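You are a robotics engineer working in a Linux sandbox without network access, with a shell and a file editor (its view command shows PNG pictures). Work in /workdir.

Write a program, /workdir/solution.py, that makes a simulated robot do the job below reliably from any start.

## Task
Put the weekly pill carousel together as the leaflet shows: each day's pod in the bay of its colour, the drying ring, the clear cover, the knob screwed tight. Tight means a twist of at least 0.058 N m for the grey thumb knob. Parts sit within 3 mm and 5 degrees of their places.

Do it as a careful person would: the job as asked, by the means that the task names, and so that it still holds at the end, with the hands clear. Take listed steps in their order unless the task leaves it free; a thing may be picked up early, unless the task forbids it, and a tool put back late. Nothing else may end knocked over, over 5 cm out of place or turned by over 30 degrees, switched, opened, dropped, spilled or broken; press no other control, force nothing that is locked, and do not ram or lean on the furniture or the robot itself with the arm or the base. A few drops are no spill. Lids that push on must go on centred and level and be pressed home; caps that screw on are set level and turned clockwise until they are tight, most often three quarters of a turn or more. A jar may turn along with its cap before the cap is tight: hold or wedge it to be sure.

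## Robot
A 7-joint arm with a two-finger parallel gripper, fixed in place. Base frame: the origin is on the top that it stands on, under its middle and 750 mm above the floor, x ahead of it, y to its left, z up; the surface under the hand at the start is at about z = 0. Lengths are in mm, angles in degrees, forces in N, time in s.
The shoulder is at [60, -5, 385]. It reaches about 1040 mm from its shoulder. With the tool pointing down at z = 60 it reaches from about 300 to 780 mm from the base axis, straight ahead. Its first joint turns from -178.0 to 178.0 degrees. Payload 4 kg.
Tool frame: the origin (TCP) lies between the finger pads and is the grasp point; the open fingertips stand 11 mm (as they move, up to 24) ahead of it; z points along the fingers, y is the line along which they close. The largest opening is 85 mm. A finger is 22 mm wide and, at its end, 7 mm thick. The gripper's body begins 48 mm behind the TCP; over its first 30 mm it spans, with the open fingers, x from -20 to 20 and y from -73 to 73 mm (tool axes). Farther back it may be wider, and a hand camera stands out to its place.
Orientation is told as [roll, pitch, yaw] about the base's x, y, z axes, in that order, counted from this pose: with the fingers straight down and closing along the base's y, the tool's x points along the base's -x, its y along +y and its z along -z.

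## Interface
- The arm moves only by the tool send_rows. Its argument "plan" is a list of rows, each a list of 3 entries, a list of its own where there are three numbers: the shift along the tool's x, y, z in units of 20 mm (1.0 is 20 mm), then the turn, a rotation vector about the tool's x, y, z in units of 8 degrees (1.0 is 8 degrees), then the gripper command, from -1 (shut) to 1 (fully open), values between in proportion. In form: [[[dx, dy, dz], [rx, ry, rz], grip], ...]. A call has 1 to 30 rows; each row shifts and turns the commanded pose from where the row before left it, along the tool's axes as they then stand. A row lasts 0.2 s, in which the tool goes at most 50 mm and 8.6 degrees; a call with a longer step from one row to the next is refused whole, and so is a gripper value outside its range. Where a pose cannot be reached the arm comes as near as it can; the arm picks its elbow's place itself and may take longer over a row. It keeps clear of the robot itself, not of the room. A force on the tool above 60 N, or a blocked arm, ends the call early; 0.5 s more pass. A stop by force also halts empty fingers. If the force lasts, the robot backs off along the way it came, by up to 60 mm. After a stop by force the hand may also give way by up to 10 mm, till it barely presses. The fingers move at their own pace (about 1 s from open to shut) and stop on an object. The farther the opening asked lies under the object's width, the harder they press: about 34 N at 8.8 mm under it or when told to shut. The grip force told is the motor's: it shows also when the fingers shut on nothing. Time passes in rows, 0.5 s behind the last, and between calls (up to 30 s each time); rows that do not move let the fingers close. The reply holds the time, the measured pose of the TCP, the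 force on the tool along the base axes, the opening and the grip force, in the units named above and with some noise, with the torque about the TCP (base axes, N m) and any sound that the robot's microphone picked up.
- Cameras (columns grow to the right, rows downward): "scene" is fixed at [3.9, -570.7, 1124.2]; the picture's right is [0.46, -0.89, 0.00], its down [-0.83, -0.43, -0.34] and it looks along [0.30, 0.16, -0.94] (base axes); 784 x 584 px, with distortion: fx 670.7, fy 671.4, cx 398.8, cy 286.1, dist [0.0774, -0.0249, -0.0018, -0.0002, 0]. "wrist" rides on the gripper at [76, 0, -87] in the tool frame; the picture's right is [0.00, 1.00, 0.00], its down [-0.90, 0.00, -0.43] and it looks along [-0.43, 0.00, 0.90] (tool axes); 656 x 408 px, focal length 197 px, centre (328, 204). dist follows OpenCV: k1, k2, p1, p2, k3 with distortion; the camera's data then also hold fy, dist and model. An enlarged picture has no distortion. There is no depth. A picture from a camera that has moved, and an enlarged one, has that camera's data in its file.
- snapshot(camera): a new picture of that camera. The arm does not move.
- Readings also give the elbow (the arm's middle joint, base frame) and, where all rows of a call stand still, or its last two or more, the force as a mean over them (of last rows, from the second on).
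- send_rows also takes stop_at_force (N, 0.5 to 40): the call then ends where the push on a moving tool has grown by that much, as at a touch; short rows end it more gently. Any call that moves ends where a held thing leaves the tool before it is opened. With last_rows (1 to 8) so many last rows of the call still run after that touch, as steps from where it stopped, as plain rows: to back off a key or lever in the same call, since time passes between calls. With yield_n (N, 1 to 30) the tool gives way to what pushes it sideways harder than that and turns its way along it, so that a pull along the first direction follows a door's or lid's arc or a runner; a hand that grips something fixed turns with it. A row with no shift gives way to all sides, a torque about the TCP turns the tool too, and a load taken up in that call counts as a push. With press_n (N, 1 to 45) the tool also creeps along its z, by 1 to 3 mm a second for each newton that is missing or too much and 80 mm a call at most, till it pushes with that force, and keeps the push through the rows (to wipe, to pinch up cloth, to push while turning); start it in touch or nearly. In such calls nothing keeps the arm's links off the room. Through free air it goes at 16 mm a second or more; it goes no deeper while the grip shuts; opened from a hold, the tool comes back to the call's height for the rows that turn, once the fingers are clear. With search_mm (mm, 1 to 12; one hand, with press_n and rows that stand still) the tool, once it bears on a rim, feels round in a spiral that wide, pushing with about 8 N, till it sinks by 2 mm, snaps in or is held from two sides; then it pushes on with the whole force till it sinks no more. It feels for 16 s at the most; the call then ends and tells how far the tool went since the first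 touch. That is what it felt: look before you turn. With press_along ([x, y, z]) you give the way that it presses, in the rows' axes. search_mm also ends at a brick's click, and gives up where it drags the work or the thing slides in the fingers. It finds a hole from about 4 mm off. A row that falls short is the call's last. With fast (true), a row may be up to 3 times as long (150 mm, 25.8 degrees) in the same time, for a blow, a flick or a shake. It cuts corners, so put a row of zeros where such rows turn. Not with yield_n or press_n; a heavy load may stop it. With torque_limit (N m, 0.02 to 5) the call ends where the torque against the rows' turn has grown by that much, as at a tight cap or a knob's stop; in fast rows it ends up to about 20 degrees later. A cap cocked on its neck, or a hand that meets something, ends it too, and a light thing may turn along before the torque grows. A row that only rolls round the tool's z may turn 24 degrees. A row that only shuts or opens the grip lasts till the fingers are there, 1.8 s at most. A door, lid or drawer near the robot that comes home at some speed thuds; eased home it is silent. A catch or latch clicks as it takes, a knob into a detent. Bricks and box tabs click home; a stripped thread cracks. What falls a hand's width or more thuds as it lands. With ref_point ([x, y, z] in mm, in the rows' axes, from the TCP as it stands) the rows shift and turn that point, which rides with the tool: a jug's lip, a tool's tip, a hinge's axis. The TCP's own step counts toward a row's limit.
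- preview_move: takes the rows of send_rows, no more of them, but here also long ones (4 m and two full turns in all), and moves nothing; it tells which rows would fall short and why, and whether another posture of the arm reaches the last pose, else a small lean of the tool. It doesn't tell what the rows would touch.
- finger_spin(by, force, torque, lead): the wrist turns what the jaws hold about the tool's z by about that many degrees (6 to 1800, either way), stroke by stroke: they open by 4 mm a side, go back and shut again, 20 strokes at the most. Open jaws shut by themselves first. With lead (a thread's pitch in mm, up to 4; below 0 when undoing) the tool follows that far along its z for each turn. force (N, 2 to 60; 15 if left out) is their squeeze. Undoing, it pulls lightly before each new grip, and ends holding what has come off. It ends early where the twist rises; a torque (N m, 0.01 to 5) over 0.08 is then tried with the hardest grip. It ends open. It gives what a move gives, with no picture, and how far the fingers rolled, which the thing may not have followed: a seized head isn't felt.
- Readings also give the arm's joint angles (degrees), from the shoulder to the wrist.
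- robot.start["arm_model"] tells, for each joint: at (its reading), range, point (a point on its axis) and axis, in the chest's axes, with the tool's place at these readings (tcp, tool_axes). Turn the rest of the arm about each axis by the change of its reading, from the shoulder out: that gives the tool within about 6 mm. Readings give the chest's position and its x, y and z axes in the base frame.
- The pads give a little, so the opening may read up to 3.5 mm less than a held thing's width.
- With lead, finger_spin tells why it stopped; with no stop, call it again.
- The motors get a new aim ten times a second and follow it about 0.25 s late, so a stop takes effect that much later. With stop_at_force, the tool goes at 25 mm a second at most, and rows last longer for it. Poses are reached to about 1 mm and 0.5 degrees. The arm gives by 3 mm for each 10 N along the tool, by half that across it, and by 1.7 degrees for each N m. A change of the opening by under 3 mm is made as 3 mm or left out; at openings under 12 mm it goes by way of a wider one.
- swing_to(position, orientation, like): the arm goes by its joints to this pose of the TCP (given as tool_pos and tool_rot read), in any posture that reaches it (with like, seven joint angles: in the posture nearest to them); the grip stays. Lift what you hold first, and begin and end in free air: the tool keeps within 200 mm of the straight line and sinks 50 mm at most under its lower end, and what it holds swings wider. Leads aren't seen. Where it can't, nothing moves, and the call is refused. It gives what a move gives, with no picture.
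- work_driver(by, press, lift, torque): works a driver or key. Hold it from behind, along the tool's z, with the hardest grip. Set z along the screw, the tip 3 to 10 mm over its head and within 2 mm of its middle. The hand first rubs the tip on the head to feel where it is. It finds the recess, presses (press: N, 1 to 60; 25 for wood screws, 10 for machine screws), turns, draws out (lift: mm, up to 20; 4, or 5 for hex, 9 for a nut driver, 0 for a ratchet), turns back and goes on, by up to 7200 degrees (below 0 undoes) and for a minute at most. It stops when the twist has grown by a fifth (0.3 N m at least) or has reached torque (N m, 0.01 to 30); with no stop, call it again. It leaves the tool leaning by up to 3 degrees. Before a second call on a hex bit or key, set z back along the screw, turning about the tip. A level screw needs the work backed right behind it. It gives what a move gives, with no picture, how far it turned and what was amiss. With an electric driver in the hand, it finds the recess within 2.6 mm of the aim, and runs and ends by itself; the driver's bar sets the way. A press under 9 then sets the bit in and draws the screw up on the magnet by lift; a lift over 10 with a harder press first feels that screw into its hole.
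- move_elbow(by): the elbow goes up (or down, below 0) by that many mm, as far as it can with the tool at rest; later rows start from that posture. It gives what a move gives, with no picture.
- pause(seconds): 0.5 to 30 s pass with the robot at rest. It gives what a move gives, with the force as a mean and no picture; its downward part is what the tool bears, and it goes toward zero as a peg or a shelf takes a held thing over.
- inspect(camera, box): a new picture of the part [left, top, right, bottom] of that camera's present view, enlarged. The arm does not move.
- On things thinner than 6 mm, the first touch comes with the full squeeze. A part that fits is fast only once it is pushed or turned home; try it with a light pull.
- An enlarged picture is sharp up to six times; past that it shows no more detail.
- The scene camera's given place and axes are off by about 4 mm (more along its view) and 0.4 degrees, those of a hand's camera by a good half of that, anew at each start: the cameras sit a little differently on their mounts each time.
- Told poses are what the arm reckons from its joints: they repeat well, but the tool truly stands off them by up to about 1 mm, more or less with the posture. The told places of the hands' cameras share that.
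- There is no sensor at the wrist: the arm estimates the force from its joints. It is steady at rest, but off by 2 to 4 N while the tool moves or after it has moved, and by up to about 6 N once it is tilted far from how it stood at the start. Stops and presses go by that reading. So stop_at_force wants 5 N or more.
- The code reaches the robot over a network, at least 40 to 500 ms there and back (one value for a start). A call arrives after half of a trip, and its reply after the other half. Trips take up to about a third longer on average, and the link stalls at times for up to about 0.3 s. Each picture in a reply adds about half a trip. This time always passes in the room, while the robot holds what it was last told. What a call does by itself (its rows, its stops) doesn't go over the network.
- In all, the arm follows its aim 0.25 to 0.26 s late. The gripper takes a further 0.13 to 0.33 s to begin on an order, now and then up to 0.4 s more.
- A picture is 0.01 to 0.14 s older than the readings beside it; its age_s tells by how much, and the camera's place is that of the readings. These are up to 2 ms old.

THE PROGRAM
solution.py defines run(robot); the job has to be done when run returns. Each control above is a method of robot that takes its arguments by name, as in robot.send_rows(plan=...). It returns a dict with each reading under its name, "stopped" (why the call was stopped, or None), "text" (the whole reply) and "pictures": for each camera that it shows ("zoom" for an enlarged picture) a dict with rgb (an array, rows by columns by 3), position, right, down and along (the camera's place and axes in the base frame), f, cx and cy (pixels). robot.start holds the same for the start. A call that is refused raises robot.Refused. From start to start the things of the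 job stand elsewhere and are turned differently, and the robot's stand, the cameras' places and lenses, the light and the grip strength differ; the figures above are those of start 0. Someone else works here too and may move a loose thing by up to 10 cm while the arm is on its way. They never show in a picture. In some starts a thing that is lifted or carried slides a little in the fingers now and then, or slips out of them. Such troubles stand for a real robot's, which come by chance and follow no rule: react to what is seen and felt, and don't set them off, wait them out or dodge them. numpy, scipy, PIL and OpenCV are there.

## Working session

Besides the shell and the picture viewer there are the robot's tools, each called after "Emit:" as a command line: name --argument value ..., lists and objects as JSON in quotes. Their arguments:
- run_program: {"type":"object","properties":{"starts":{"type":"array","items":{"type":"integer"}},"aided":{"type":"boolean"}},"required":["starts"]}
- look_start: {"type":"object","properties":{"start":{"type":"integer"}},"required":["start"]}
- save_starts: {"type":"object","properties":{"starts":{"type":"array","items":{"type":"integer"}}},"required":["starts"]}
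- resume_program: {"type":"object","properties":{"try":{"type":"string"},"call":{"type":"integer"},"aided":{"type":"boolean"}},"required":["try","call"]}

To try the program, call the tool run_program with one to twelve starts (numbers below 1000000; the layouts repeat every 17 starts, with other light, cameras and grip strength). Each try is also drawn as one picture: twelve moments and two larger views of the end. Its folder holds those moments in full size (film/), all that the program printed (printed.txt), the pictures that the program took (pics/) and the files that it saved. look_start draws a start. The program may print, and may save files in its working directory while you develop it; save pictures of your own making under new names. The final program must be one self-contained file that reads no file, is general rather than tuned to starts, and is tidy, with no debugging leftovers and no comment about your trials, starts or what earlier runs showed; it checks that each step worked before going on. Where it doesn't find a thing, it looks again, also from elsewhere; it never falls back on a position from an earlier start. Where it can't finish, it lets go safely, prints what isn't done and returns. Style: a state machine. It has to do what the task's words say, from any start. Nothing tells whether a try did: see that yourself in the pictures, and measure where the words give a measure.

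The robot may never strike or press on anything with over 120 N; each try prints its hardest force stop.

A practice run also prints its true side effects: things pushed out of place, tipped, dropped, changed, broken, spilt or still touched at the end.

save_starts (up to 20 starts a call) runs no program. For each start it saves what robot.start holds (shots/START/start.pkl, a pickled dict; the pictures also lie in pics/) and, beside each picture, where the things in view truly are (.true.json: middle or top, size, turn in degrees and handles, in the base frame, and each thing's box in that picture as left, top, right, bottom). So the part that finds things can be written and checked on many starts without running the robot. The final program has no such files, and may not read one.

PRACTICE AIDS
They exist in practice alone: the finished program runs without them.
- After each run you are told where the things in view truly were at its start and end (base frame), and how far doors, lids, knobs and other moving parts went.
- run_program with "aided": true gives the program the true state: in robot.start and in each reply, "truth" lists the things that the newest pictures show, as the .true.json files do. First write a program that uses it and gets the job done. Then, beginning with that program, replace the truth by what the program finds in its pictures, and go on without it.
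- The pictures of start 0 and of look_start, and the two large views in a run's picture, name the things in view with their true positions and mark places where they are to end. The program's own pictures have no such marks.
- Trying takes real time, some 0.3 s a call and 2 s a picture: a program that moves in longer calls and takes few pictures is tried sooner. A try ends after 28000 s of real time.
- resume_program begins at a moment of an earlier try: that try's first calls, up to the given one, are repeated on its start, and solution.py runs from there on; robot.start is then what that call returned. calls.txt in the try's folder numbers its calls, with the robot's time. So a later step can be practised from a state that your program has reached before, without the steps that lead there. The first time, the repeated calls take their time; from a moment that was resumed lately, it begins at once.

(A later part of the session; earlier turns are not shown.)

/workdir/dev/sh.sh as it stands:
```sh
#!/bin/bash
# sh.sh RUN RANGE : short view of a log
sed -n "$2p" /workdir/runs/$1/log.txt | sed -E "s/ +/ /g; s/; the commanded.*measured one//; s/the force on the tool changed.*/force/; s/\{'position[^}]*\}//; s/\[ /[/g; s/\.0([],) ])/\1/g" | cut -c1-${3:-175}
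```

```bash
cd /workdir; cat parts/90_main.py
```

```text
# ----------------------------------------------------------------------------
# The job, as a state machine: each state returns the next one
# ----------------------------------------------------------------------------

TOUCH = 8.0
THREAD_LENGTH, THREAD_PITCH = 6.0, 1.0
SNUG, TIGHT = 0.07, 0.11


class Assembly:
    PATIENCE = 12

    def __init__(self, robot):
        self.arm = Arm(robot)
        self.work = Workplace(self.arm.kinematics)
        self.eyes = Eyes(self.arm, self.work)
        self.first_views = []
        self.part = self.planned_hold = self.visit = self.last_seen = self.search = self.home = None
        self.turned, self.tight = 0.0, False

    def run(self):
        state, visits = self.find_desk, Counter()
        while state:
            visits[state, self.part] += 1
            state = state() if visits[state, self.part] <= self.PATIENCE else self.give_up

    # Finding things

    def find_desk(self):
        if self.eyes.locate_desk(self.first_views):
            return self.find_base
        inward = unit((self.arm.kinematics.shoulder - self.arm.tool[:3, 3]) * [1, 1, 0])
        self.arm.slide(shift(30 * inward + 30 * Z) @ self.arm.tool)
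        return self.find_desk if len(self.first_views) < 12 else self.give_up

    def find_base(self):
        views, self.first_views = self.first_views + [self.eyes.snapshot()], []
        further = ([wide] for wide in self.eyes.tour(400, 330))
        for group in itertools.chain([views, [self.eyes.snapshot("scene")]], further):
            guess = self.eyes.spot_base(group)
            if guess is not None:
                return self.find_parts if self.eyes.calibrate(guess) else self.find_base
        return self.give_up

    def find_parts(self):
        self.eyes.survey(self.work.parts, self.eyes.rounds())
        return self.next_part

    def next_part(self):
        self.part = next((part for part in self.work.parts if not part.fitted), None)
        self.last_seen = None
        return self.measure if self.part else self.stand_clear

    def find_again(self):
        """Search from where the part was last seen; after a false sighting, go on with the same search."""
        self.part.frame, self.search = None, self.search or self.eyes.rounds(self.last_seen)
        return self.measure if self.eyes.survey([self.part], self.search) else self.give_up

    def measure(self):
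        self.arm.grip(FULL_OPENING)
        if self.part.frame is None:
            return self.find_again
        self.last_seen = self.part.centre
        if not self.eyes.measure(self.part):
            return self.find_again
        self.search = None
        return self.next_part if self.done_at(self.part.frame) else self.approach

    def done_at(self, frame):
        """Tick the part off if that pose is the one that it is to end in."""
        done = self.work.seated(self.part, frame) and (self.tight or self.part is not self.work.knob)
        if done:
            self.work.accept(self.part, frame)
        return done

    # Taking a part

    def approach(self):
        for self.planned_hold, self.visit in plan_transfers(self.work, self.part, self.arm.posture):
            self.arm.grip(self.visit.opening)
            if self.arm.travel(self.work.space(hand_balls(self.visit.opening)), self.visit.posture, self.visit.before):
                return self.grasp if self.eyes.confirm(self.part) else self.measure
        return self.measure

    def grasp(self):
        arm, hold = self.arm, self.planned_hold
        if arm.slide(self.visit.at, 5, stop_at_force=TOUCH) and self.eyes.confirm(self.part):
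            if arm.seize(hold.width):
                on_stud = self.part is self.work.knob and self.work.seated(self.part, self.part.frame, THREAD_LENGTH)
                self.work.hold, self.part.frame = hold, None
                if on_stud:
                    return self.start_thread
                arm.slide(shift(LIFT * Z) @ arm.aim, 6)
                return self.carry
            arm.grip(self.visit.opening)
        self.part.misses.append(self.visit.at)
        arm.slide(self.visit.before)
        return self.measure

    def lost(self):
        self.last_seen = self.arm.tool[:3, 3] * [1, 1, 0] + 20 * Z
        self.work.hold, self.part.fallen = None, True
        self.arm.slide(shift(40 * Z) @ self.arm.tool)
        over_base = np.linalg.norm(self.last_seen - self.work.base_frame[:3, 3]) < Base.RADIUS
        return self.check if over_base else self.measure

    # Putting it down

    def carry(self):
        arm, work = self.arm, self.work
        if not self.arm.holding:
            return self.lost
        seen = self.eyes.in_hand(self.eyes.snapshot())
        for seating in (True, False) if seen and work.hold.for_assembly else (False,):
            for self.visit in (seatings if seating else restings)(work, work.hold, arm.posture):
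                if arm.travel(work.space(work.hold.balls()), self.visit.posture, self.visit.before):
                    return self.line_up if seating else self.set_aside
                if not self.arm.holding:
                    return self.lost
        return self.put_back

    def put_back(self):
        self.lower_and_let_go()
        return self.measure

    def lower_and_let_go(self):
        """Set the held part down on whatever is under it."""
        arm, hold = self.arm, self.work.hold
        balls, above = hold.balls(), arm.aim
        arm.slide(shift(-apply(arm.tool, balls[:, :3])[:, 2].min() * Z) @ above, 5, stop_at_force=TOUCH)
        self.last_seen = apply(arm.tool @ inverse(hold.tool), hold.part.shape.middle)
        self.visit, hold.part.fallen = Visit(above, arm.posture, arm.aim, 0), True
        self.let_go()

    def set_aside(self):
        self.arm.slide(shift(-1.5 * Z) @ self.visit.at, 4, stop_at_force=TOUCH)
        if not self.arm.holding:
            return self.lost
        self.part.frame = self.arm.tool @ inverse(self.work.hold.tool)
        self.let_go()
        return self.measure

    def let_go(self):
        self.arm.grip(self.work.hold.width + RELEASE)
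        self.work.hold = None
        self.arm.slide(shift(self.visit.before[:3, 3] - self.visit.at[:3, 3]) @ self.arm.aim)

    def line_up(self):
        """Bring the part over its place, going by pictures that show both it and the base."""
        arm, hold, shape = self.arm, self.work.hold, self.part.shape
        for _ in range(5):
            if not self.arm.holding:
                return self.lost
            wide = self.eyes.snapshot()
            if not self.eyes.in_hand(wide):
                return self.carry
            frame = arm.tool @ inverse(hold.tool)
            base = self.eyes.track_base(wide, [shape.handle.solid(frame, 2)])
            if base is None and not hold.blind:
                arm.slide(shift(20 * Z) @ self.visit.before)
                return self.recover_base
            seat = (self.work.base_frame if base is None else base) @ self.part.seat
            if shape.round:
                seat = pose(align(frame[:3, 2], Z) @ frame[:3, :3], seat[:3, 3])
            self.home = seat @ hold.tool
            over = shift(shape.hover * Z) @ seat
            if near(frame, over, 1.2, 1.5):
                break
            arm.slide(over @ hold.tool, 6)
        return self.insert

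    def recover_base(self):
        work, earlier = self.work, self.work.base_frame
        if not self.eyes.recover_base():
            return self.recover_base
        if not work.hold:
            return self.check
        work.hold.blind = near(earlier, work.base_frame, 3, 3)
        return self.carry

    def insert(self):
        arm, hold, shape = self.arm, self.work.hold, self.part.shape
        visits = put_downs(self.work, hold, (self.home @ inverse(hold.tool))[None], arm.posture, shape.guided)
        if not visits:
            hold.for_assembly = False
            return self.carry
        arm.slide(visits[0].at, 1.5 if shape is KNOB else 3, stop_at_force=TOUCH)
        if not self.arm.holding:
            return self.lost
        low_enough = visits[0].at[2, 3] + (THREAD_LENGTH + 2.3 if shape is KNOB else 5)
        if shape is KNOB and arm.tool[2, 3] > low_enough:
            arm.call("send_rows", plan=[arm.row()] * 5, press_n=5, search_mm=3)
        if arm.tool[2, 3] > low_enough:
            hold.blind = False
            arm.slide(shift(shape.hover * Z) @ self.home)
            return self.line_up
        if shape is KNOB:
            return self.start_thread
        self.let_go()
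        return self.check

    def check(self):
        part, work = self.part, self.work
        part.fitted = True
        self.arm.grip(FULL_OPENING)
        views = self.eyes.views_of_place(part)
        if views is None:
            return self.recover_base
        frame, quality = settle(part.shape.handle, [work.base_frame @ part.seat], views)
        if quality > GOOD_SUPPORT and self.done_at(frame):
            return self.next_part
        part.fitted, part.fallen, part.frame = False, True, work.base_frame @ part.seat
        return self.measure

    # Screwing the knob on

    def start_thread(self):
        tool = self.arm.tool
        axis = (tool @ inverse(self.work.hold.tool))[:2, 3]
        height = self.part.seat[2, 3] + THREAD_LENGTH + fingertip(self.work.hold.width)
        self.home = pose(align(tool[:3, 2], -Z) @ tool[:3, :3], [*axis, height])
        self.turned, self.tight = 0.0, False
        return self.screw

    def centre_on_knob(self):
        tool = self.arm.tool
        self.arm.slide(pose(align(tool[:3, 2], -Z) @ tool[:3, :3], self.home[:3, 3]), 3)

    def screw(self):
        rolled, snug = self.arm.spin(720, SNUG, THREAD_PITCH)
        self.turned += rolled
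        self.arm.grip(self.work.hold.width + 2 * RELEASE)
        self.centre_on_knob()
        if snug:
            return self.tighten
        return self.screw if self.turned < 360 * (THREAD_LENGTH + 2) / THREAD_PITCH else self.leave_knob

    def tighten(self):
        """A firmer twist. Should the carousel turn along with that, the knob must at least stay snug."""
        self.tight = any(self.arm.spin(15, torque, THREAD_PITCH)[1] for torque in (TIGHT, SNUG))
        return self.leave_knob if self.tight else self.screw

    def leave_knob(self):
        self.visit = Visit(shift(LIFT * Z) @ self.home, self.arm.posture, self.home, 0)
        self.let_go()
        return self.check

    # Ending

    def stand_clear(self):
        self.eyes.look_at(apply(self.work.base_frame, Base.middle), Base.RADIUS, 350, 25)
        return None

    def give_up(self):
        if self.work.hold:
            self.lower_and_let_go()
        print("Not done:", ", ".join(part.name for part in self.work.parts if not part.fitted))
        return None


def run(robot):
    Assembly(robot).run()
```

```bash
cd /workdir; cat parts/80_work.py
```

```text
# ----------------------------------------------------------------------------
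# What is known of the workplace
# ----------------------------------------------------------------------------

BOARD_TOP = 11.0


@dataclass(eq=False)
class Part:
    """One thing to be put on the base.

    seat: its place in the base's frame.
    frame: where it lies loose, if that is known.
    misses: tool poses from which it could not be taken.
    """

    name: str
    shape: Shape
    seat: np.ndarray
    day: int = None
    frame: np.ndarray = None
    certainty: float = 0.0
    fallen: bool = False
    fitted: bool = False
    misses: list = field(default_factory=list)

    @property
    def centre(self):
        return apply(self.frame, self.shape.middle)


@dataclass(eq=False)
class Hold:
    """A way to hold a part: the tool's pose in the part's frame and the width between the fingers.

    up: the direction in the part's frame that is to point up when the part is set down on the desk.
    blind: the camera cannot make out the base past the hand and the part.
    """

    part: Part
    tool: np.ndarray
    width: float
    cost: float
    up: np.ndarray
    for_assembly: bool = False
    blind: bool = False

    def balls(self):
        """The hand with the part in it."""
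        corners = apply(inverse(self.tool), self.part.shape.corners)
        return np.vstack([hand_balls(self.width), at_height(corners, 3)])


class Workplace:
    """The desk, the base and the parts, as last seen."""

    CELL = 4.0

    def __init__(self, kinematics):
        self.kinematics, self.base = kinematics, Base()
        self.desk = self.base_frame = self.hold = None
        self.furniture = []
        pods = [Part(f"{DAYS[day]}'s pod", POD, self.base.bay(day) @ shift([Base.BAY_RADIUS, 0, Base.FLOOR]), day)
                for day in (2, 1, 0, 6, 5, 4, 3)]
        self.ring = Part("the drying ring", RING, shift(Base.HUB_TOP * Z))
        self.cover = Part("the cover", COVER, shift(Base.RIM_TOP * Z))
        self.knob = Part("the knob", KNOB, shift((Base.RIM_TOP + COVER.height) * Z))
        self.parts = pods + [self.ring, self.cover, self.knob]
        self.cells = plane_grid(*DESK[[0, 2]].T.ravel(), self.CELL)
        self.wood, self.clutter, self.weight = np.zeros((3, *self.cells.shape[:2]), np.float32)

    def set_desk(self, desk):
        self.desk, self.furniture = desk, furniture(desk)

    def loose(self, but=None):
        return [part for part in self.parts if part.frame is not None and part is not but]

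    def missing(self):
        held = self.hold and self.hold.part
        return [part for part in self.parts if part.frame is None and not part.fitted and part is not held]

    def carousel(self, margin=0.0):
        """The base and what has been put on it, as solids."""
        if self.base_frame is None:
            return []
        return self.base.solids(self.base_frame, margin) + self.contents(margin)

    def contents(self, margin=0.0):
        return [solid for part in self.parts if part.fitted
                for solid in part.shape.solids(self.base_frame @ part.seat, margin)]

    def seated(self, part, frame, rise=0.0):
        """Whether a part of that pose sits in its place, or at most 'rise' mm straight over it."""
        off = inverse(self.base_frame @ part.seat) @ frame
        x, y, z = apply(off, part.shape.middle) - part.shape.middle
        angle = angle_between(off[:3, 2], Z) if part.shape.round else gap(off, pose())[1]
        return np.linalg.norm([x, y, z - np.clip(z, 0, rise)]) < 2.6 and angle < 4.5

    def accept(self, part, frame):
        part.fitted, part.frame = True, None
        if part.shape is POD:
            self.base.pods[part.day] = inverse(self.base_frame) @ frame

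    def hidden(self, part, eye):
        """Whether the furniture keeps much of a loose part from a camera at that place."""
        rim = apply(part.frame, at_height(part.shape.handle.outline, part.shape.middle[2]))
        return np.any([solid.hides(eye, rim) for solid in self.furniture + STAND], 0).mean() > 0.3

    def boards(self):
        wooden = cv2.morphologyEx(np.uint8(self.wood > 0.4 * self.weight), cv2.MORPH_OPEN, np.ones((5, 5), np.uint8))
        outlines = [cv2.boxPoints(cv2.minAreaRect(contour)) * self.CELL + DESK[0]
                    for contour in cv2.findContours(wooden, cv2.RETR_EXTERNAL, cv2.CHAIN_APPROX_SIMPLE)[0]
                    if cv2.contourArea(contour) * self.CELL ** 2 > 4000]
        return [Prism(self.desk, outline, -20, BOARD_TOP - 3, 3) for outline in outlines]

    def space(self, balls, but=None, close=False):
        """Room for travelling or, with small margins, for working close to things."""
        top = Prism(pose(), rectangle(-3000, 3000, -3000, 3000), -500, 0, 2 if close else 24)
        loose = [solid for part in self.loose(but) for solid in part.shape.solids(part.frame, 2.5 if close else 8)]
        rest = self.carousel(1) + self.boards() if close else self.carousel(8)
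        return Space(self.kinematics, [top] + self.furniture + loose + rest, balls)

    def free_spots(self, radius):
        """Places on the bare desk where a part of that radius can be set down."""
        size = 2 * int((radius + 20) / self.CELL) + 1
        taken = (self.clutter >= 0.35 * self.weight) | (self.wood > 0.4 * self.weight)
        free = (cv2.blur(np.float32(taken), (size, size)) < 0.01) & within(DESK, self.cells, -radius - 80)
        spots = apply(self.desk, self.cells[::5, ::5][free[::5, ::5]])
        solids = self.carousel() + STAND + [solid for part in self.loose() for solid in part.shape.solids(part.frame)]
        return spots[clearance(spots[:, None] + 20 * Z, np.array([radius + 45]), solids + self.furniture) > 0]


# ----------------------------------------------------------------------------
# Looking with the wrist camera
# ----------------------------------------------------------------------------

GOOD_SUPPORT = 0.62


class Eyes:
    """Takes the pictures and keeps the workplace up to date."""

    def __init__(self, arm, work):
        self.arm, self.work = arm, work
        self.mount, self.white = np.eye(4), np.ones(3)

    def snapshot(self, camera="wrist"):
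        picture = self.arm.robot.snapshot(camera=camera)["pictures"][camera]
        screens = hand_screens(self.arm.tool, self.arm.width) + STAND + MAST + self.work.furniture
        return View(picture, self.mount if camera == "wrist" else np.eye(4), screens)

    def zoom(self, wide, centre, radius):
        """An enlarged picture of a ball in the wide view, which was taken from this same place."""
        pixels = wide.project(centre + radius * unit(list(itertools.product((-1, 0, 1), repeat=3))))
        middle = np.clip((pixels.max(0) + pixels.min(0)) / 2, 0, wide.size)
        half = np.maximum(np.ptp(pixels, axis=0) / 2, wide.size / 12)
        box = np.clip([middle - half, middle + half], 0, wide.size - 1).astype(int).ravel().tolist()
        picture = self.arm.robot.inspect(camera="wrist", box=box)["pictures"]["zoom"]
        return View(picture, self.mount, hand_screens(self.arm.tool, self.arm.width))

    def look_at(self, centre, radius, distance, lean, unlike=(), axis=Z):
        """Put the wrist camera about that far from a point and that many degrees off the axis.

        unlike: earlier views, whose directions are to be avoided.
        """
        arm, work = self.arm, self.work
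        space = work.space(work.hold.balls() if work.hold else hand_balls(arm.opening))
        out = heading(centre - arm.kinematics.shoulder)
        tilts = [turn(Y, pitch) for pitch in (45, 25, 0, -25, -45, -65)] + [turn(X, 25), turn(X, -25)]
        rolls = turn(Z, np.arange(15.0, 360.0, 30.0)) @ FINGERS_DOWN
        R = np.concatenate([turn(Z, out) @ tilt @ rolls for tilt in tilts])
        sights = [(turn(Y, -slant)[:, 2], distance * far)
                  for slant in ((-5,) if work.hold else (0, 12, 24)) for far in (1, 1.3, 1.7)]
        goals = np.concatenate([pose(R, centre - R @ (CAMERA + far * sight)) for sight, far in sights])
        eyes = goals[:, :3, 3] + goals[:, :3, :3] @ CAMERA
        penalty = (2 * np.maximum(0, abs(angle_between(eyes - centre, axis) - lean) - 6)
                   + 120 * (np.linalg.norm(eyes - centre, axis=1) / distance - 1) + 3 * (15 - space.hand_gap(goals)))
        for view in unlike:
            penalty += 8 * np.maximum(0, 35 - angle_between(eyes - centre, view.eye - centre))
        usable = (angle_between(eyes - centre, Z) < 60) & (goals[:, 2, 3] > 100)
        goals, eyes, penalty = goals[usable], eyes[usable], penalty[usable]
        index, postures, awkward = space.postures(goals, [0, 35, -35, 75, -75])
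        cost = penalty[index] + 0.5 * awkward + 0.6 * abs(postures - arm.posture).max(1)
        rim = centre + at_height(circle(radius, 8), 0)
        for k in np.argsort(cost)[:1500]:
            in_sight = all(solid.hides(eyes[index[k]], rim).sum() <= 2 for solid in STAND + work.furniture)
            if in_sight and arm.travel(space, postures[k], goals[index[k]]):
                return self.snapshot()
        return None

    def tour(self, step, distance, first=None, lean=10):
        """Wide views of the whole desk, the nearest places first."""
        spots = [apply(self.work.desk, [x, y, 20]) for x in np.arange(DESK[0, 0] + step / 2, DESK[2, 0], step)
                 for y in np.arange(DESK[0, 1] + 0.6 * step, -100, 0.7 * step)]
        here = self.arm.tool[:3, 3] if first is None else first
        spots += [] if first is None else [first]
        while spots:
            here = spots.pop(np.linalg.norm(np.array(spots) - here, axis=1).argmin())
            wide = self.look_at(here, 15, distance, lean)
            if wide is not None:
                yield wide

    # The desk and the base

    def locate_desk(self, views):
        """Turn the hand on the spot to add views all round, and recognise the desk in them."""
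        arm = self.arm
        views.append(self.snapshot())
        for _ in range(2):
            roll = (arm.posture[6] + 300) % 360 - 180
            if arm.swing(np.r_[arm.posture[:6], np.clip(roll, -165, 165)]):
                views.append(self.snapshot())
        desk, quality = find_desk(views, self.snapshot("scene"))
        self.work.set_desk(desk)
        return quality > 0.72

    def spot_base(self, views):
        """Look for the base by its colours, which are paler under the cover."""
        work, vividness = self.work, 0.4 if self.work.cover.fitted else 1.0
        guess, score = best_of(spot_base(view, work.desk, work.base, day_masks(view, self.white, vividness))
                               for view in views)
        return guess if score > 0.3 else None

    def sight_base(self, wide, guess, leeway, screens=(), depths=(0,)):
        """An enlarged picture of the base, and the pose that it shows or None."""
        work, found = self.work, []
        view = self.zoom(wide, apply(guess, Base.middle), Base.RADIUS + 6 + leeway)
        view.screens += screens
        for model, spread in [(work.base, 9.0)] + [(Contour(COVERED_BASE), 0.0)] * work.cover.fitted:
            rotations = turn(Z, heading(guess[:3, 0]) + np.arange(-spread, spread + 1, 3))
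            middle = apply(guess, model.middle)
            starts = [likely_poses(model, view, view.channels / 3, middle + depth * unit(middle - view.eye),
                                   rotations, leeway, 1)[0] for depth in depths]
            for start in [guess] + starts:
                frame = fit(model, start, [view], (20, 20, 1 + max(depths), 0.1, 0.1, 10), (2, 2, 1.5, 1, 1))[0]
                found.append((frame, support(model, frame, [view], 0.8)))
        frame, quality = best_of(found)
        return view, frame if quality > GOOD_SUPPORT else None

    def calibrate(self, guess):
        """From views all round the base learn its pose, how the wrist camera sits and what white looks like."""
        work, sightings, views = self.work, [], []
        for lean, distance in ((5, 260), (40, 220), (40, 220), (40, 220), (40, 320)):
            work.base_frame = guess
            wide = self.look_at(apply(guess, Base.middle), Base.RADIUS, distance, lean, views)
            if wide is None:
                continue
            views.append(wide)
            view, frame = self.sight_base(wide, guess, 18, depths=(0, -7, 7))
            if frame is not None:
                sightings.append((view, frame))
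                guess = frame
        if len(sightings) < 4:
            return False
        frame, mount = calibrate(work.base, sightings)
        for view in views + [view for view, _ in sightings]:
            view.frame = view.told @ mount
        if min(support(work.base, frame, [view], 1.0) for view, _ in sightings) < GOOD_SUPPORT:
            return False
        rim = apply(frame, at_height(circle((Base.RADIUS + Base.RIM_INSIDE) / 2, 36), Base.RIM_TOP))
        white = np.median(np.vstack([view.sample(view.rgb, view.project(rim)) for view, _ in sightings]), 0)
        work.base_frame, self.mount, self.white = frame, mount, white / white.mean()
        for view in views:
            self.map_desk(view)
        return True

    def track_base(self, wide, screens=()):
        """The base's pose as this view shows it, if it still stands about where it stood."""
        frame = self.sight_base(wide, self.work.base_frame, 8, screens)[1]
        if frame is not None:
            self.work.base_frame = pose(turn(Z, heading(frame[:3, 0])), frame[:3, 3] * [1, 1, 0])
        return frame

    def recover_base(self):
        """Find the base again after it has been moved."""
        work = self.work
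        for wide in self.tour(400, 330, work.base_frame[:3, 3]):
            guess = self.spot_base([wide])
            for start in [work.base_frame] + ([] if guess is None else [guess]):
                frame = self.sight_base(wide, start, 18)[1]
                if frame is not None:
                    work.base_frame = pose(turn(Z, heading(frame[:3, 0])), frame[:3, 3] * [1, 1, 0])
                    return True
        return False

    # Loose parts

    def map_desk(self, wide):
        """Add what the view shows of boards and clutter; near views count most."""
        work = self.work
        ground = apply(work.desk, work.cells)
        weight = wide.sees(ground) * (unit(wide.eye - ground)[..., 2] > 0.55)
        weight = weight * (300 / np.linalg.norm(wide.eye - ground, axis=-1)) ** 4
        edges = cv2.dilate(edge_maps(wide.channels / 4).max(0), np.ones((3, 3), np.uint8))
        work.wood += weight * wide.sample(wood_mask(wide, self.white), wide.project(ground + BOARD_TOP * Z))
        work.clutter += weight * wide.sample(edges, wide.project(ground))
        work.weight += weight

    def likeness(self, part, frame, view, wide):
        """Whether a thing of the part's outline is that part, going by colour, bore and skirt."""
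        shape, sight = part.shape, unit(view.eye - frame[:3, 3]) @ frame[:3, :3]
        end = shape.height if sight[2] > 0 else 0
        if shape is POD:
            inside = apply(frame, 0.7 * POD.corners + 0.3 * POD.middle)
            return view.sample(day_masks(view, self.white)[part.day], view.project(inside)).mean() > 0.2
        middle, around = (view.sample(view.channels, view.project(apply(frame, at_height(circle(radius), end))))
                          for radius in (4.7, 10))
        bored = np.linalg.norm(middle - around, axis=1).mean() > 1
        inside = np.vstack([shape.middle + share * (shape.corners - shape.middle) for share in (0.25, 0.5, 0.75)])
        colours = view.sample(cv2.blur(view.rgb, (5, 5)), view.project(apply(frame, inside))) / self.white + 1
        red, _, blue = np.median(colours, 0)
        if shape is KNOB:
            return not bored and blue / red > 1.1 and np.percentile(angle_between(colours, KNOB_GREY), 65) < 3.6
        if shape is RING and abs(sight[2]) < 0.4:
            return 0.9 < blue / red < 1.15
        skirted = support(COVER.bodies[0], frame @ shift((end - COVER.height) * Z), [wide], 2.0) > 0.62
        return bored and skirted == (shape is COVER)

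    def examine(self, wide, point, parts, leeway=24):
        """Enlarge what lies towards the point: the view, and the part that fits best with its support and pose."""
        view = self.zoom(wide, point, max(part.shape.radius for part in parts) + 8 + leeway)
        on_base = any(solid.hides(wide.eye, 2 * point[None] - wide.eye)[0] for solid in self.work.carousel(10))
        found = [(None, 0.0, None)]
        for part in parts:
            levels = (5, 26, 48, 72) if on_base and part.fallen else (5,)
            for tumbled, level in itertools.product({False, part.fallen}, levels):
                centre = point + (view.eye - point) * (level + part.shape.middle[2] - point[2]) / (view.eye - point)[2]
                frame, quality = search(part.shape, view, centre, leeway, tumbled)
                if part.shape is COVER:
                    frame = fit(COVER, frame, [view, wide], restraint=above_desk(COVER))[0]
                apart = all(solid.distance(apply(frame, part.shape.middle)) > 3 for solid in self.work.contents())
                if quality > GOOD_SUPPORT and apart and self.likeness(part, frame, view, wide):
                    found.append((part, quality, frame))
        return view, *best_of(found)

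    def scan(self, wide):
        """Note boards and clutter, and any part that was missing or has been moved."""
        work, masks = self.work, day_masks(wide, self.white)
        self.map_desk(wide)
        for day, mask in enumerate(masks):
            patch = apply(work.base_frame @ work.base.bay(day), work.base.patch)
            outline = wide.project(1.2 * patch - 0.2 * patch.mean(0))
            cv2.fillConvexPoly(mask, np.clip(outline, -999, 1999).astype(np.int32), 0)
        for day, point in spot_parts(wide, work.desk, masks):
            parts = [part for part in work.loose() + work.missing() if part.day == day]
            known = [part.shape.handle.solid(part.frame, 6) for part in work.loose() if day in (None, part.day)]
            if not any(part.fallen for part in parts):
                known += work.carousel(2)
            if parts and not any(solid.hides(wide.eye, 2 * point[None] - wide.eye)[0] for solid in known):
                _, part, quality, frame = self.examine(wide, point, parts)
                if part and (part.frame is None or quality > min(part.certainty, 0.85)):
                    part.frame, part.certainty = frame, quality

    def rounds(self, first=None):
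        """Wide views of the whole desk, then again from closer by, then from the side."""
        return itertools.chain(self.tour(400, 330, first), self.tour(260, 240), self.tour(320, 220, first, 35))

    def survey(self, parts, views):
        """Go through the views until these parts are found."""
        for wide in views:
            self.scan(wide)
            if all(part.frame is not None for part in parts):
                return True
        return False

    def measure(self, part):
        """The exact pose of a loose part, from two sides; False if it is not where it was seen."""
        views, guesses = [], []
        for endwise in (False, True) * 2:
            axis = part.frame[:3, 2] * np.copysign(1, part.frame[2, 2]) if endwise else Z
            wide = self.look_at(part.centre, part.shape.radius, 210, 25, views, axis)
            if wide is None:
                return False
            self.scan(wide)
            view, found, _, frame = self.examine(wide, part.centre, [part], 14)
            if not found:
                return False
            views, guesses = views[-1:] + [view], guesses[-1:] + [frame]
            part.frame = frame
            if len(views) == 2:
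                frame = settle(part.shape, guesses, views)[0]
                if min(support(Contour(part.shape.handle), frame, [view], 0.8) for view in views) > 0.7:
                    part.frame, part.certainty = right_way_up(part.shape, frame, views), 1.0
                    return True
        return False

    def confirm(self, part):
        """False if the view from where the hand is now shows that the loose part is not where it was measured."""
        wide = self.snapshot()
        if self.work.hidden(part, wide.eye):
            return True
        view = self.zoom(wide, part.centre, part.shape.radius + 14)
        frame, quality = fit(Contour(part.shape.handle), part.frame, [view], (1, 1, 1, 1, 1, 1), (2.5, 2, 1.2, 0.8))
        to_middle = shift(part.shape.middle)
        return quality > GOOD_SUPPORT and near(frame @ to_middle, part.frame @ to_middle, 3.5, 7)

    # Parts in the hand and in place

    def in_hand(self, wide):
        """Correct the hold by how the part is seen to sit between the fingers; False if it is not seen there."""
        hold, tool = self.work.hold, self.arm.tool
        shape, guess = hold.part.shape, tool @ inverse(hold.tool)
        view = self.zoom(wide, apply(guess, shape.middle), shape.radius + 22)
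        views = [view, wide] if shape is COVER else [view]

        def squeezed(frame):
            return (frame[:3, :3] @ hold.tool[:3, 1] - tool[:3, 1]) / np.radians(0.7)

        frame, quality = settle(shape, [guess], views, squeezed)
        if quality < 0.88:
            pivot = tool @ shift((fingertip(hold.width) - 7) * Z)
            slides = [pivot @ nudge([x, 0, z, 0, angle, 0]) @ inverse(pivot) @ guess
                      for x, z, angle in itertools.product((-5, 0, 5), (0, 5), (-14, 0, 14))]
            slid, better = settle(shape, slides, views, squeezed)
            if better > quality + 0.08:
                frame, quality = slid, better
        if quality > 0.5:
            hold.tool = inverse(frame) @ tool
        return quality > 0.5

    def views_of_place(self, part):
        """Enlarged pictures of the part's place from two sides; None if the base is no longer there."""
        work, base, views, cameras = self.work, self.work.base, [], []
        for _ in range(2):
            place = work.base_frame @ part.seat
            wide = self.look_at(apply(place, part.shape.middle), 15, 200, 25, views)
            apparent = None if wide is None else self.track_base(wide, [part.shape.handle.solid(place, 1)])
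            if apparent is None:
                return None
            view = self.zoom(wide, apply(apparent @ part.seat, part.shape.middle), part.shape.radius + 22)
            view.screens += [base.wall.solid(apparent, 0.5), base.post.solid(apparent), base.stud.solid(apparent)]
            view.screens += [POD.handle.solid(apparent @ frame) for frame in base.pods.values()]
            views.append(view)
            cameras.append(inverse(apparent) @ view.frame)
        for view, camera in zip(views, cameras):
            view.frame = work.base_frame @ camera
        return views
```

```bash
cd /workdir; dev/sh.sh 024_start2017 '214,300' 230; ls runs/024_start2017 runs/024_start2017/film
```

```text
 base (array([337.6, 117. , 0.9]), 270) q0.83/2 pic209 true[337, 118]-90.0
 seated True [-0.2 0.7 1.6] [-0.8 0.2 0.2] q0.71/1 pic210 [381, 140, 31] 0
[463s cpu79 #357] next_part Thursday's pod w85 f0.2
[463s cpu79 #357] measure the drying ring w85 f0.2
 examine [195.6 -227. 25. ] -> the drying ring c[164.2 -227.5 21.4] yaw-0 tilt0.2 ERR[0.2 -0.5 0.4] tyaw62 ttilt0 0.93 q0.93/4 pic212
 examine [164.2 -227.5 21.4] -> the drying ring c[164. -227.5 21.4] yaw0 tilt0.1 ERR[0. -0.5 0.4] tyaw62 ttilt0 0.94 q0.94/1 pic213
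 TRAVEL FAILED to [48.1 -258.9 101.8] [-112.9 43.1 0. 127.4 -32. 32.6 153.1]
 TRAVEL FAILED to [50.1 -220.5 110.2] [-115.3 40.7 0.1 134. -34. 29.2 128.1]
 TRAVEL FAILED to [90.2 -236.2 119. ] [-107.2 39.1 0.1 133.9 -39. 30.1 124.6]
 TRAVEL FAILED to [129.5 -253.3 117.4] [-99.3 39.6 0. 132.5 -44.4 30.1 91.9]
 TRAVEL FAILED to [132. -249.5 119.2] [-99. 39.1 0. 133.3 -45.1 29.9 122.2]
 TRAVEL FAILED to [98.6 -223.1 125.2] [-106.3 37.6 0.1 136.6 -41. 29.2 96. ]
 TRAVEL FAILED to [89.3 -252.5 115.5] [-106.5 40.1 0. 131.1 -37.6 31.5 152.2]
 TRAVEL FAILED to [112.4 -216.8 132.2] [-104. 35.9 0.1 138.2 -43. 29. 65.7]
 TRAVEL FAILED to [70. -189.8 124.6] [-114.3 37.4 0.1 140.5 -38.4 26.7 102. ]
 TRAVEL FAILED to [138.4 -273.6 132.2] [-97.1 37.6 0.1 128.8 140.1 -34.1 84.1]
 TRAVEL FAILED to [124.6 -279.9 125.2] [-99.3 39.1 0.1 127.4 141.5 -34.3 54.9]
 TRAVEL FAILED to [109.2 -277.8 119. ] [-101.9 40.1 0.1 127.3 142.5 -33.9 26.8]
 TRAVEL FAILED to [129.5 -253.3 117.4] [-132.1 51.7 -46.9 131.3 32.6 25.2 12.3]
 TRAVEL FAILED to [125.5 -255.1 115.4] [-100. 40. 0. 132.1 -43.9 30.2 62. ]
 TRAVEL FAILED to [132. -249.5 119.2] [-132. 51.4 -47.2 132. 32.9 24.7 41.5]
 examine [164. -227.5 21.4] -> the drying ring c[163.5 -227.2 20.8] yaw0 tilt0.2 ERR[-0.5 -0.2 -0.2] tyaw62 ttilt0 0.95 q0.95/1 pic215
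 measure True c[163.7 -227.4 21.1] yaw3 tilt1 ERR[-0.3 -0.4 0.1] tyaw62 ttilt0 q0.83/1 pic215
[493s cpu93 #368] approach the drying ring w85 f0.0
 TRAVEL FAILED to [189.7 -209.1 91.1] [-20.2 55. -5.1 129.4 57.3 44.7 -9.9]
 TRAVEL FAILED to [189.7 -209.1 91.1] [-4. 55.7 16.5 130. 39.1 31.1 9.7]
 TRAVEL FAILED to [184.3 -219.5 94.6] [-15.4 47.7 23. 132.1 18.1 21.8 33.9]
 confirm True q1.00/1 pic217
 hold w32 asmTrue tilt30 open54 cost47 q[-116. 50. -23. 130. -15. 23. 146.]
[520s cpu112 #375] grasp the drying ring w54.2 f0.0
 #376 send_rows {'stop_at_force': 8.0} pos[157, -231.5, 41.3] F[-2.2, -2.6, 0.2] M[0.25, -0.26, 0.17] w54.2 STOP None
 confirm True q0.95/1 pic219
[528s cpu112 #380] carry the drying ring w31.6 f16.6
 in_hand True c[163.1 -227.7 70.6] yaw3 tilt1 ERR[-0.9 0.3 -0.4] tyaw62 ttilt0 hold[-6.5 -3.5 33. ] 30.5 q0.88/2 pic221
 TRAVEL FAILED to [343.9 113.1 148. ] [-14. 46.2 -27.5 110.9 0.5 50.7 139.6]
 TRAVEL FAILED to [344.2 120.5 148. ] [7.9 49.1 -27. 102.1 20.9 66. 163.7]
 TRAVEL FAILED to [342.7 111.6 148. ] [-19.3 44.6 -27.7 116.2 -5.5 43.4 135. ]
 TRAVEL FAILED to [341.1 110.4 148. ] [-23.5 42.6 -27. 122.5 -14.2 35.2 133.2]
 TRAVEL FAILED to [344.7 114.8 148. ] [-8.5 47.6 -27.2 106.6 5.7 56.6 145.2]
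 TRAVEL FAILED to [343.9 113.1 148. ] [5.7 42.1 1.7 111.7 -22. 54.4 163.2]
 TRAVEL FAILED to [339.3 109.8 148. ] [-23.3 39.4 -21.2 129.7 -33.7 28.1 142.2]
 TRAVEL FAILED to [345. 116.8 148. ] [-2.8 48.5 -27. 103.7 10.7 61.2 151.3]
 TRAVEL FAILED to [344.8 118.7 148. ] [2.7 49.1 -26.9 102.1 15.7 64.3 157.6]
 TRAVEL FAILED to [339.3 109.8 148. ] [-2.3 36.9 7.1 130.4 125.4 -40.6 -15.8]
 TRAVEL FAILED to [344.2 120.5 148. ] [-4.4 57.8 -49.5 101.6 36.4 74.3 147.4]
 TRAVEL FAILED to [344.7 114.8 148. ] [-21.7 57. -50.7 106.1 25.9 61.6 124.2]
 TRAVEL FAILED to [342.7 111.6 148. ] [1.9 40.4 2.8 117.1 -30.3 49.7 161. ]
 TRAVEL FAILED to [339.3 109.8 148. ] [14.8 39.9 30.8 131. 116.6 -53.5 -5.4]
 TRAVEL FAILED to [339.8 124.1 148. ] [8.6 55.8 -50.8 110. 51.3 76.1 165.4]
 TRAVEL FAILED to [345. 116.8 148. ] [-15.5 57.5 -50. 103.2 28.7 67.1 132.5]
 TRAVEL FAILED to [344.7 114.8 148. ] [10.1 43.6 0.9 107.4 -15. 58.2 166.9]
 TRAVEL FAILED to [344.8 118.7 148. ] [-9.8 57.8 -49.6 101.6 32.3 71.4 140.2]
 TRAVEL FAILED to [343.9 113.1 148. ] [-28.1 56.3 -51.8 110.3 24. 54.7 115.3]
 TRAVEL FAILED to [339.8 124.1 148. ] [39.4 42.4 -1.8 111.3 -158.1 -54.6 16.7]
 TRAVEL FAILED to [343. 122.1 148. ] [0.5 57.4 -49.7 103. 40.9 75.9 154.1]
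 TRAVEL FAILED to [334.1 123.6 148. ] [47.7 37.4 -7. 129.6 -125.9 -40.8 16.1]
 TRAVEL FAILED to [343.9 113.1 148. ] [5.8 42.1 1.7 111.6 158. -54.4 -16.9]
 TRAVEL FAILED to [341.5 123.3 148. ] [4.8 56.7 -50.1 105.9 45.9 76.5 160.1]
 TRAVEL FAILED to [344.2 120.5 148. ] [-12.5 72.3 -72. 101.3 51.1 89.1 131.3]
 TRAVEL FAILED to [343. 122.1 148. ] [12.8 48.7 -27.3 103.5 26.3 66.3 169.5]
 TRAVEL FAILED to [332.5 122.4 148. ] [52.8 35.8 -3.2 137.2 -110.2 -34.2 11.7]
 TRAVEL FAILED to [343.9 113.1 148. ] [24.3 44.8 28.9 112.3 141.7 -63.3 0.8]
 TRAVEL FAILED to [341.1 110.4 148. ] [-0.7 38.6 4.8 123.3 139.1 -45. -18.9]
 TRAVEL FAILED to [339.8 124.1 148. ] [21.3 46.6 -28.7 110.6 -141.3 -63.6 -1.2]
 TRAVEL FAILED to [339.8 124.1 148. ] [59.5 44.7 27.8 112. -0. 51. -139.8]
 TRAVEL FAILED to [341.1 110.4 148. ] [-0.8 38.6 4.8 123.4 -40.9 44.9 161.2]
 TRAVEL FAILED to [339.3 109.8 148. ] [29.7 48.4 54. 131.5 110.9 -70.3 2.7]
 TRAVEL FAILED to [337.3 109.6 148. ] [-8.1 35.6 2.4 137.8 109.7 -33.6 -11.5]
 TRAVEL FAILED to [334.1 123.6 148. ] [30.5 42. -30.9 129. -115.9 -54.2 5. ]
 TRAVEL FAILED to [337.8 124.4 148. ] [43.2 40.7 -2.9 116.5 -149.9 -50. 19. ]
 TRAVEL FAILED to [335.9 124.2 148. ] [46. 39. -4.8 122.7 -139.4 -45.2 19. ]
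 TRAVEL FAILED to [339.8 124.1 148. ] [0.3 71.2 -72.7 109.7 62.4 95. 152.6]
 TRAVEL FAILED to [341.1 110.4 148. ] [17.8 41.7 30.7 124. 126.3 -57.3 -4.6]
 TRAVEL FAILED to [428.5 245.7 143. ] [22.8 54.5 0.4 79.9 -16.9 72.8 156.6]
 TRAVEL FAILED to [427.6 243.3 143. ] [18.7 51. 1.3 88.9 -25.8 64.3 148.6]
 TRAVEL FAILED to [425.8 241.4 143. ] [16.4 47. 3.1 99.4 -37.1 54.6 143.6]
 TRAVEL FAILED to [427.6 243.3 143. ] [4.2 54. -23.8 88.2 -5.3 60. 131.3]
 TRAVEL FAILED to [418.5 240.3 143. ] [4.6 39.3 -16.5 130.6 63.2 -15.7 -10.3]
 TRAVEL FAILED to [425.8 241.4 143. ] [-0.4 50.1 -23.6 98.7 -13.8 47. 123.4]
 TRAVEL FAILED to [428.5 245.7 143. ] [10.1 57.3 -23.5 79.3 1.6 70.8 141.5]
 TRAVEL FAILED to [418.5 240.3 143. ] [-7.7 43.7 -33.8 130.2 17.2 -7.3 38.2]
 TRAVEL FAILED to [408.7 -14.3 143. ] [-20.2 52.4 -25.5 93.6 15.2 68.9 159. ]
 TRAVEL FAILED to [423.6 240.1 143. ] [16.8 43.2 6.4 110.7 -53.1 45.2 142.8]
 TRAVEL FAILED to [423.6 240.1 143. ] [-1.4 45.6 -20.2 110. -29.9 33.6 122.6]
 TRAVEL FAILED to [428.6 248.3 143. ] [16.2 59.7 -23.1 73. 8.3 78.7 152.8]
 TRAVEL FAILED to [403.8 -19.9 143. ] [-20.7 43.4 3.4 109.8 -30.4 53.2 157.7]
 TRAVEL FAILED to [406. -18.7 143. ] [-16.5 46. 1.5 102.3 -19.5 59.8 161.9]
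runs/024_start2017:
calls.txt
film
film.png
log.txt
pics
printed.txt
solution.py
state109.pkl
state151.pkl
state189.pkl
state227.pkl
state276.pkl
state319.pkl
state357.pkl
state47.pkl

runs/024_start2017/film:
00_0s.png
01_24s.png
02_56s.png
03_82s.png
04_122s.png
05_160s.png
06_209s.png
07_259s.png
08_325s.png
09_401s.png
10_520s.png
11_640s.png
```

```bash
cd /workdir; dev/sh.sh 024_start2017 '250,900' 230 | grep -v "TRAVEL FAILED" | head -60; tail -30 runs/024_start2017/calls.txt | cut -c1-200
```

```text
[528s cpu286 #382] put_back the drying ring w31.6 f16.6
 #383 send_rows {'stop_at_force': 8.0} pos[156.1, -231.5, 41.1] F[-2.5, -0.6, -0.4] M[0.01, -0.27, -0.04] w31.2 STOP stopped in row 12: force
[564s cpu286 #385] measure the drying ring w38.2 f0.1
[566s cpu286 #386] find_again the drying ring w84.6 f0.0
 examine [163.6 -225. 25. ] -> the drying ring c[162.9 -227.5 21.3] yaw-0 tilt0.4 ERR[-1.1 0.5 0.3] tyaw64 ttilt0 0.91 q0.91/5 pic223
[569s cpu288 #389] measure the drying ring w84.6 f0.1
 examine [162.9 -227.5 21.3] -> the drying ring c[162.9 -227.4 21.2] yaw1 tilt0.2 ERR[-1.1 0.6 0.2] tyaw64 ttilt0 0.96 q0.96/2 pic225
 examine [162.9 -227.4 21.2] -> the drying ring c[163.1 -227.6 21.1] yaw-0 tilt0.1 ERR[-0.9 0.4 0.1] tyaw64 ttilt0 0.92 q0.92/2 pic227
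 measure True c[163.1 -227.4 20.7] yaw1 tilt0.2 ERR[-0.9 0.6 -0.3] tyaw64 ttilt0 q0.94/1 pic227
[597s cpu311 #396] approach the drying ring w84.6 f0.1
 confirm True q1.00/1 pic229
 hold w32 asmTrue tilt30 open54 cost47 q[-116. 49. -23. 130. -15. 23. -37.]
[624s cpu322 #404] grasp the drying ring w53.8 f0.1
 #405 send_rows {'stop_at_force': 8.0} pos[156.5, -230.8, 41.1] F[-1.7, -1.8, 0.8] M[0.16, -0.24, 0.08] w53.8 STOP None
 confirm True q1.00/1 pic231
 #409 send_rows {} pos[156.1, -231.9, 91.4] F[-2.4, -1.1, 0.6] M[0.05, -0.42, -0.08] w28.1 STOP stopped in row 9: the held thing left the tool
[632s cpu322 #409] carry the drying ring w28.1 f0.0
[632s cpu322 #409] lost the drying ring w28.1 f0.0
[634s cpu322 #410] measure the drying ring w28.1 f0.0
[635s cpu322 #411] find_again the drying ring w85 f0.1
386 565.7 s send_rows
387 568.8 s swing_to
388 568.8 s snapshot
389 569.2 s inspect
390 570.8 s send_rows
391 573.4 s swing_to
392 573.5 s snapshot
393 573.8 s inspect
394 597.1 s swing_to
395 597.1 s snapshot
396 597.6 s inspect
397 601.1 s send_rows
398 604.1 s send_rows
399 607.8 s send_rows
400 611.2 s send_rows
401 615.3 s send_rows
402 624.0 s swing_to
403 624.1 s snapshot
404 624.2 s inspect
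405 627.2 s send_rows
406 627.2 s snapshot
407 627.3 s inspect
408 629.5 s send_rows
409 632.0 s send_rows
410 633.6 s send_rows
411 635.3 s send_rows
412 638.1 s swing_to
413 638.2 s snapshot
414 640.3 s swing_to
415 640.4 s snapshot
```

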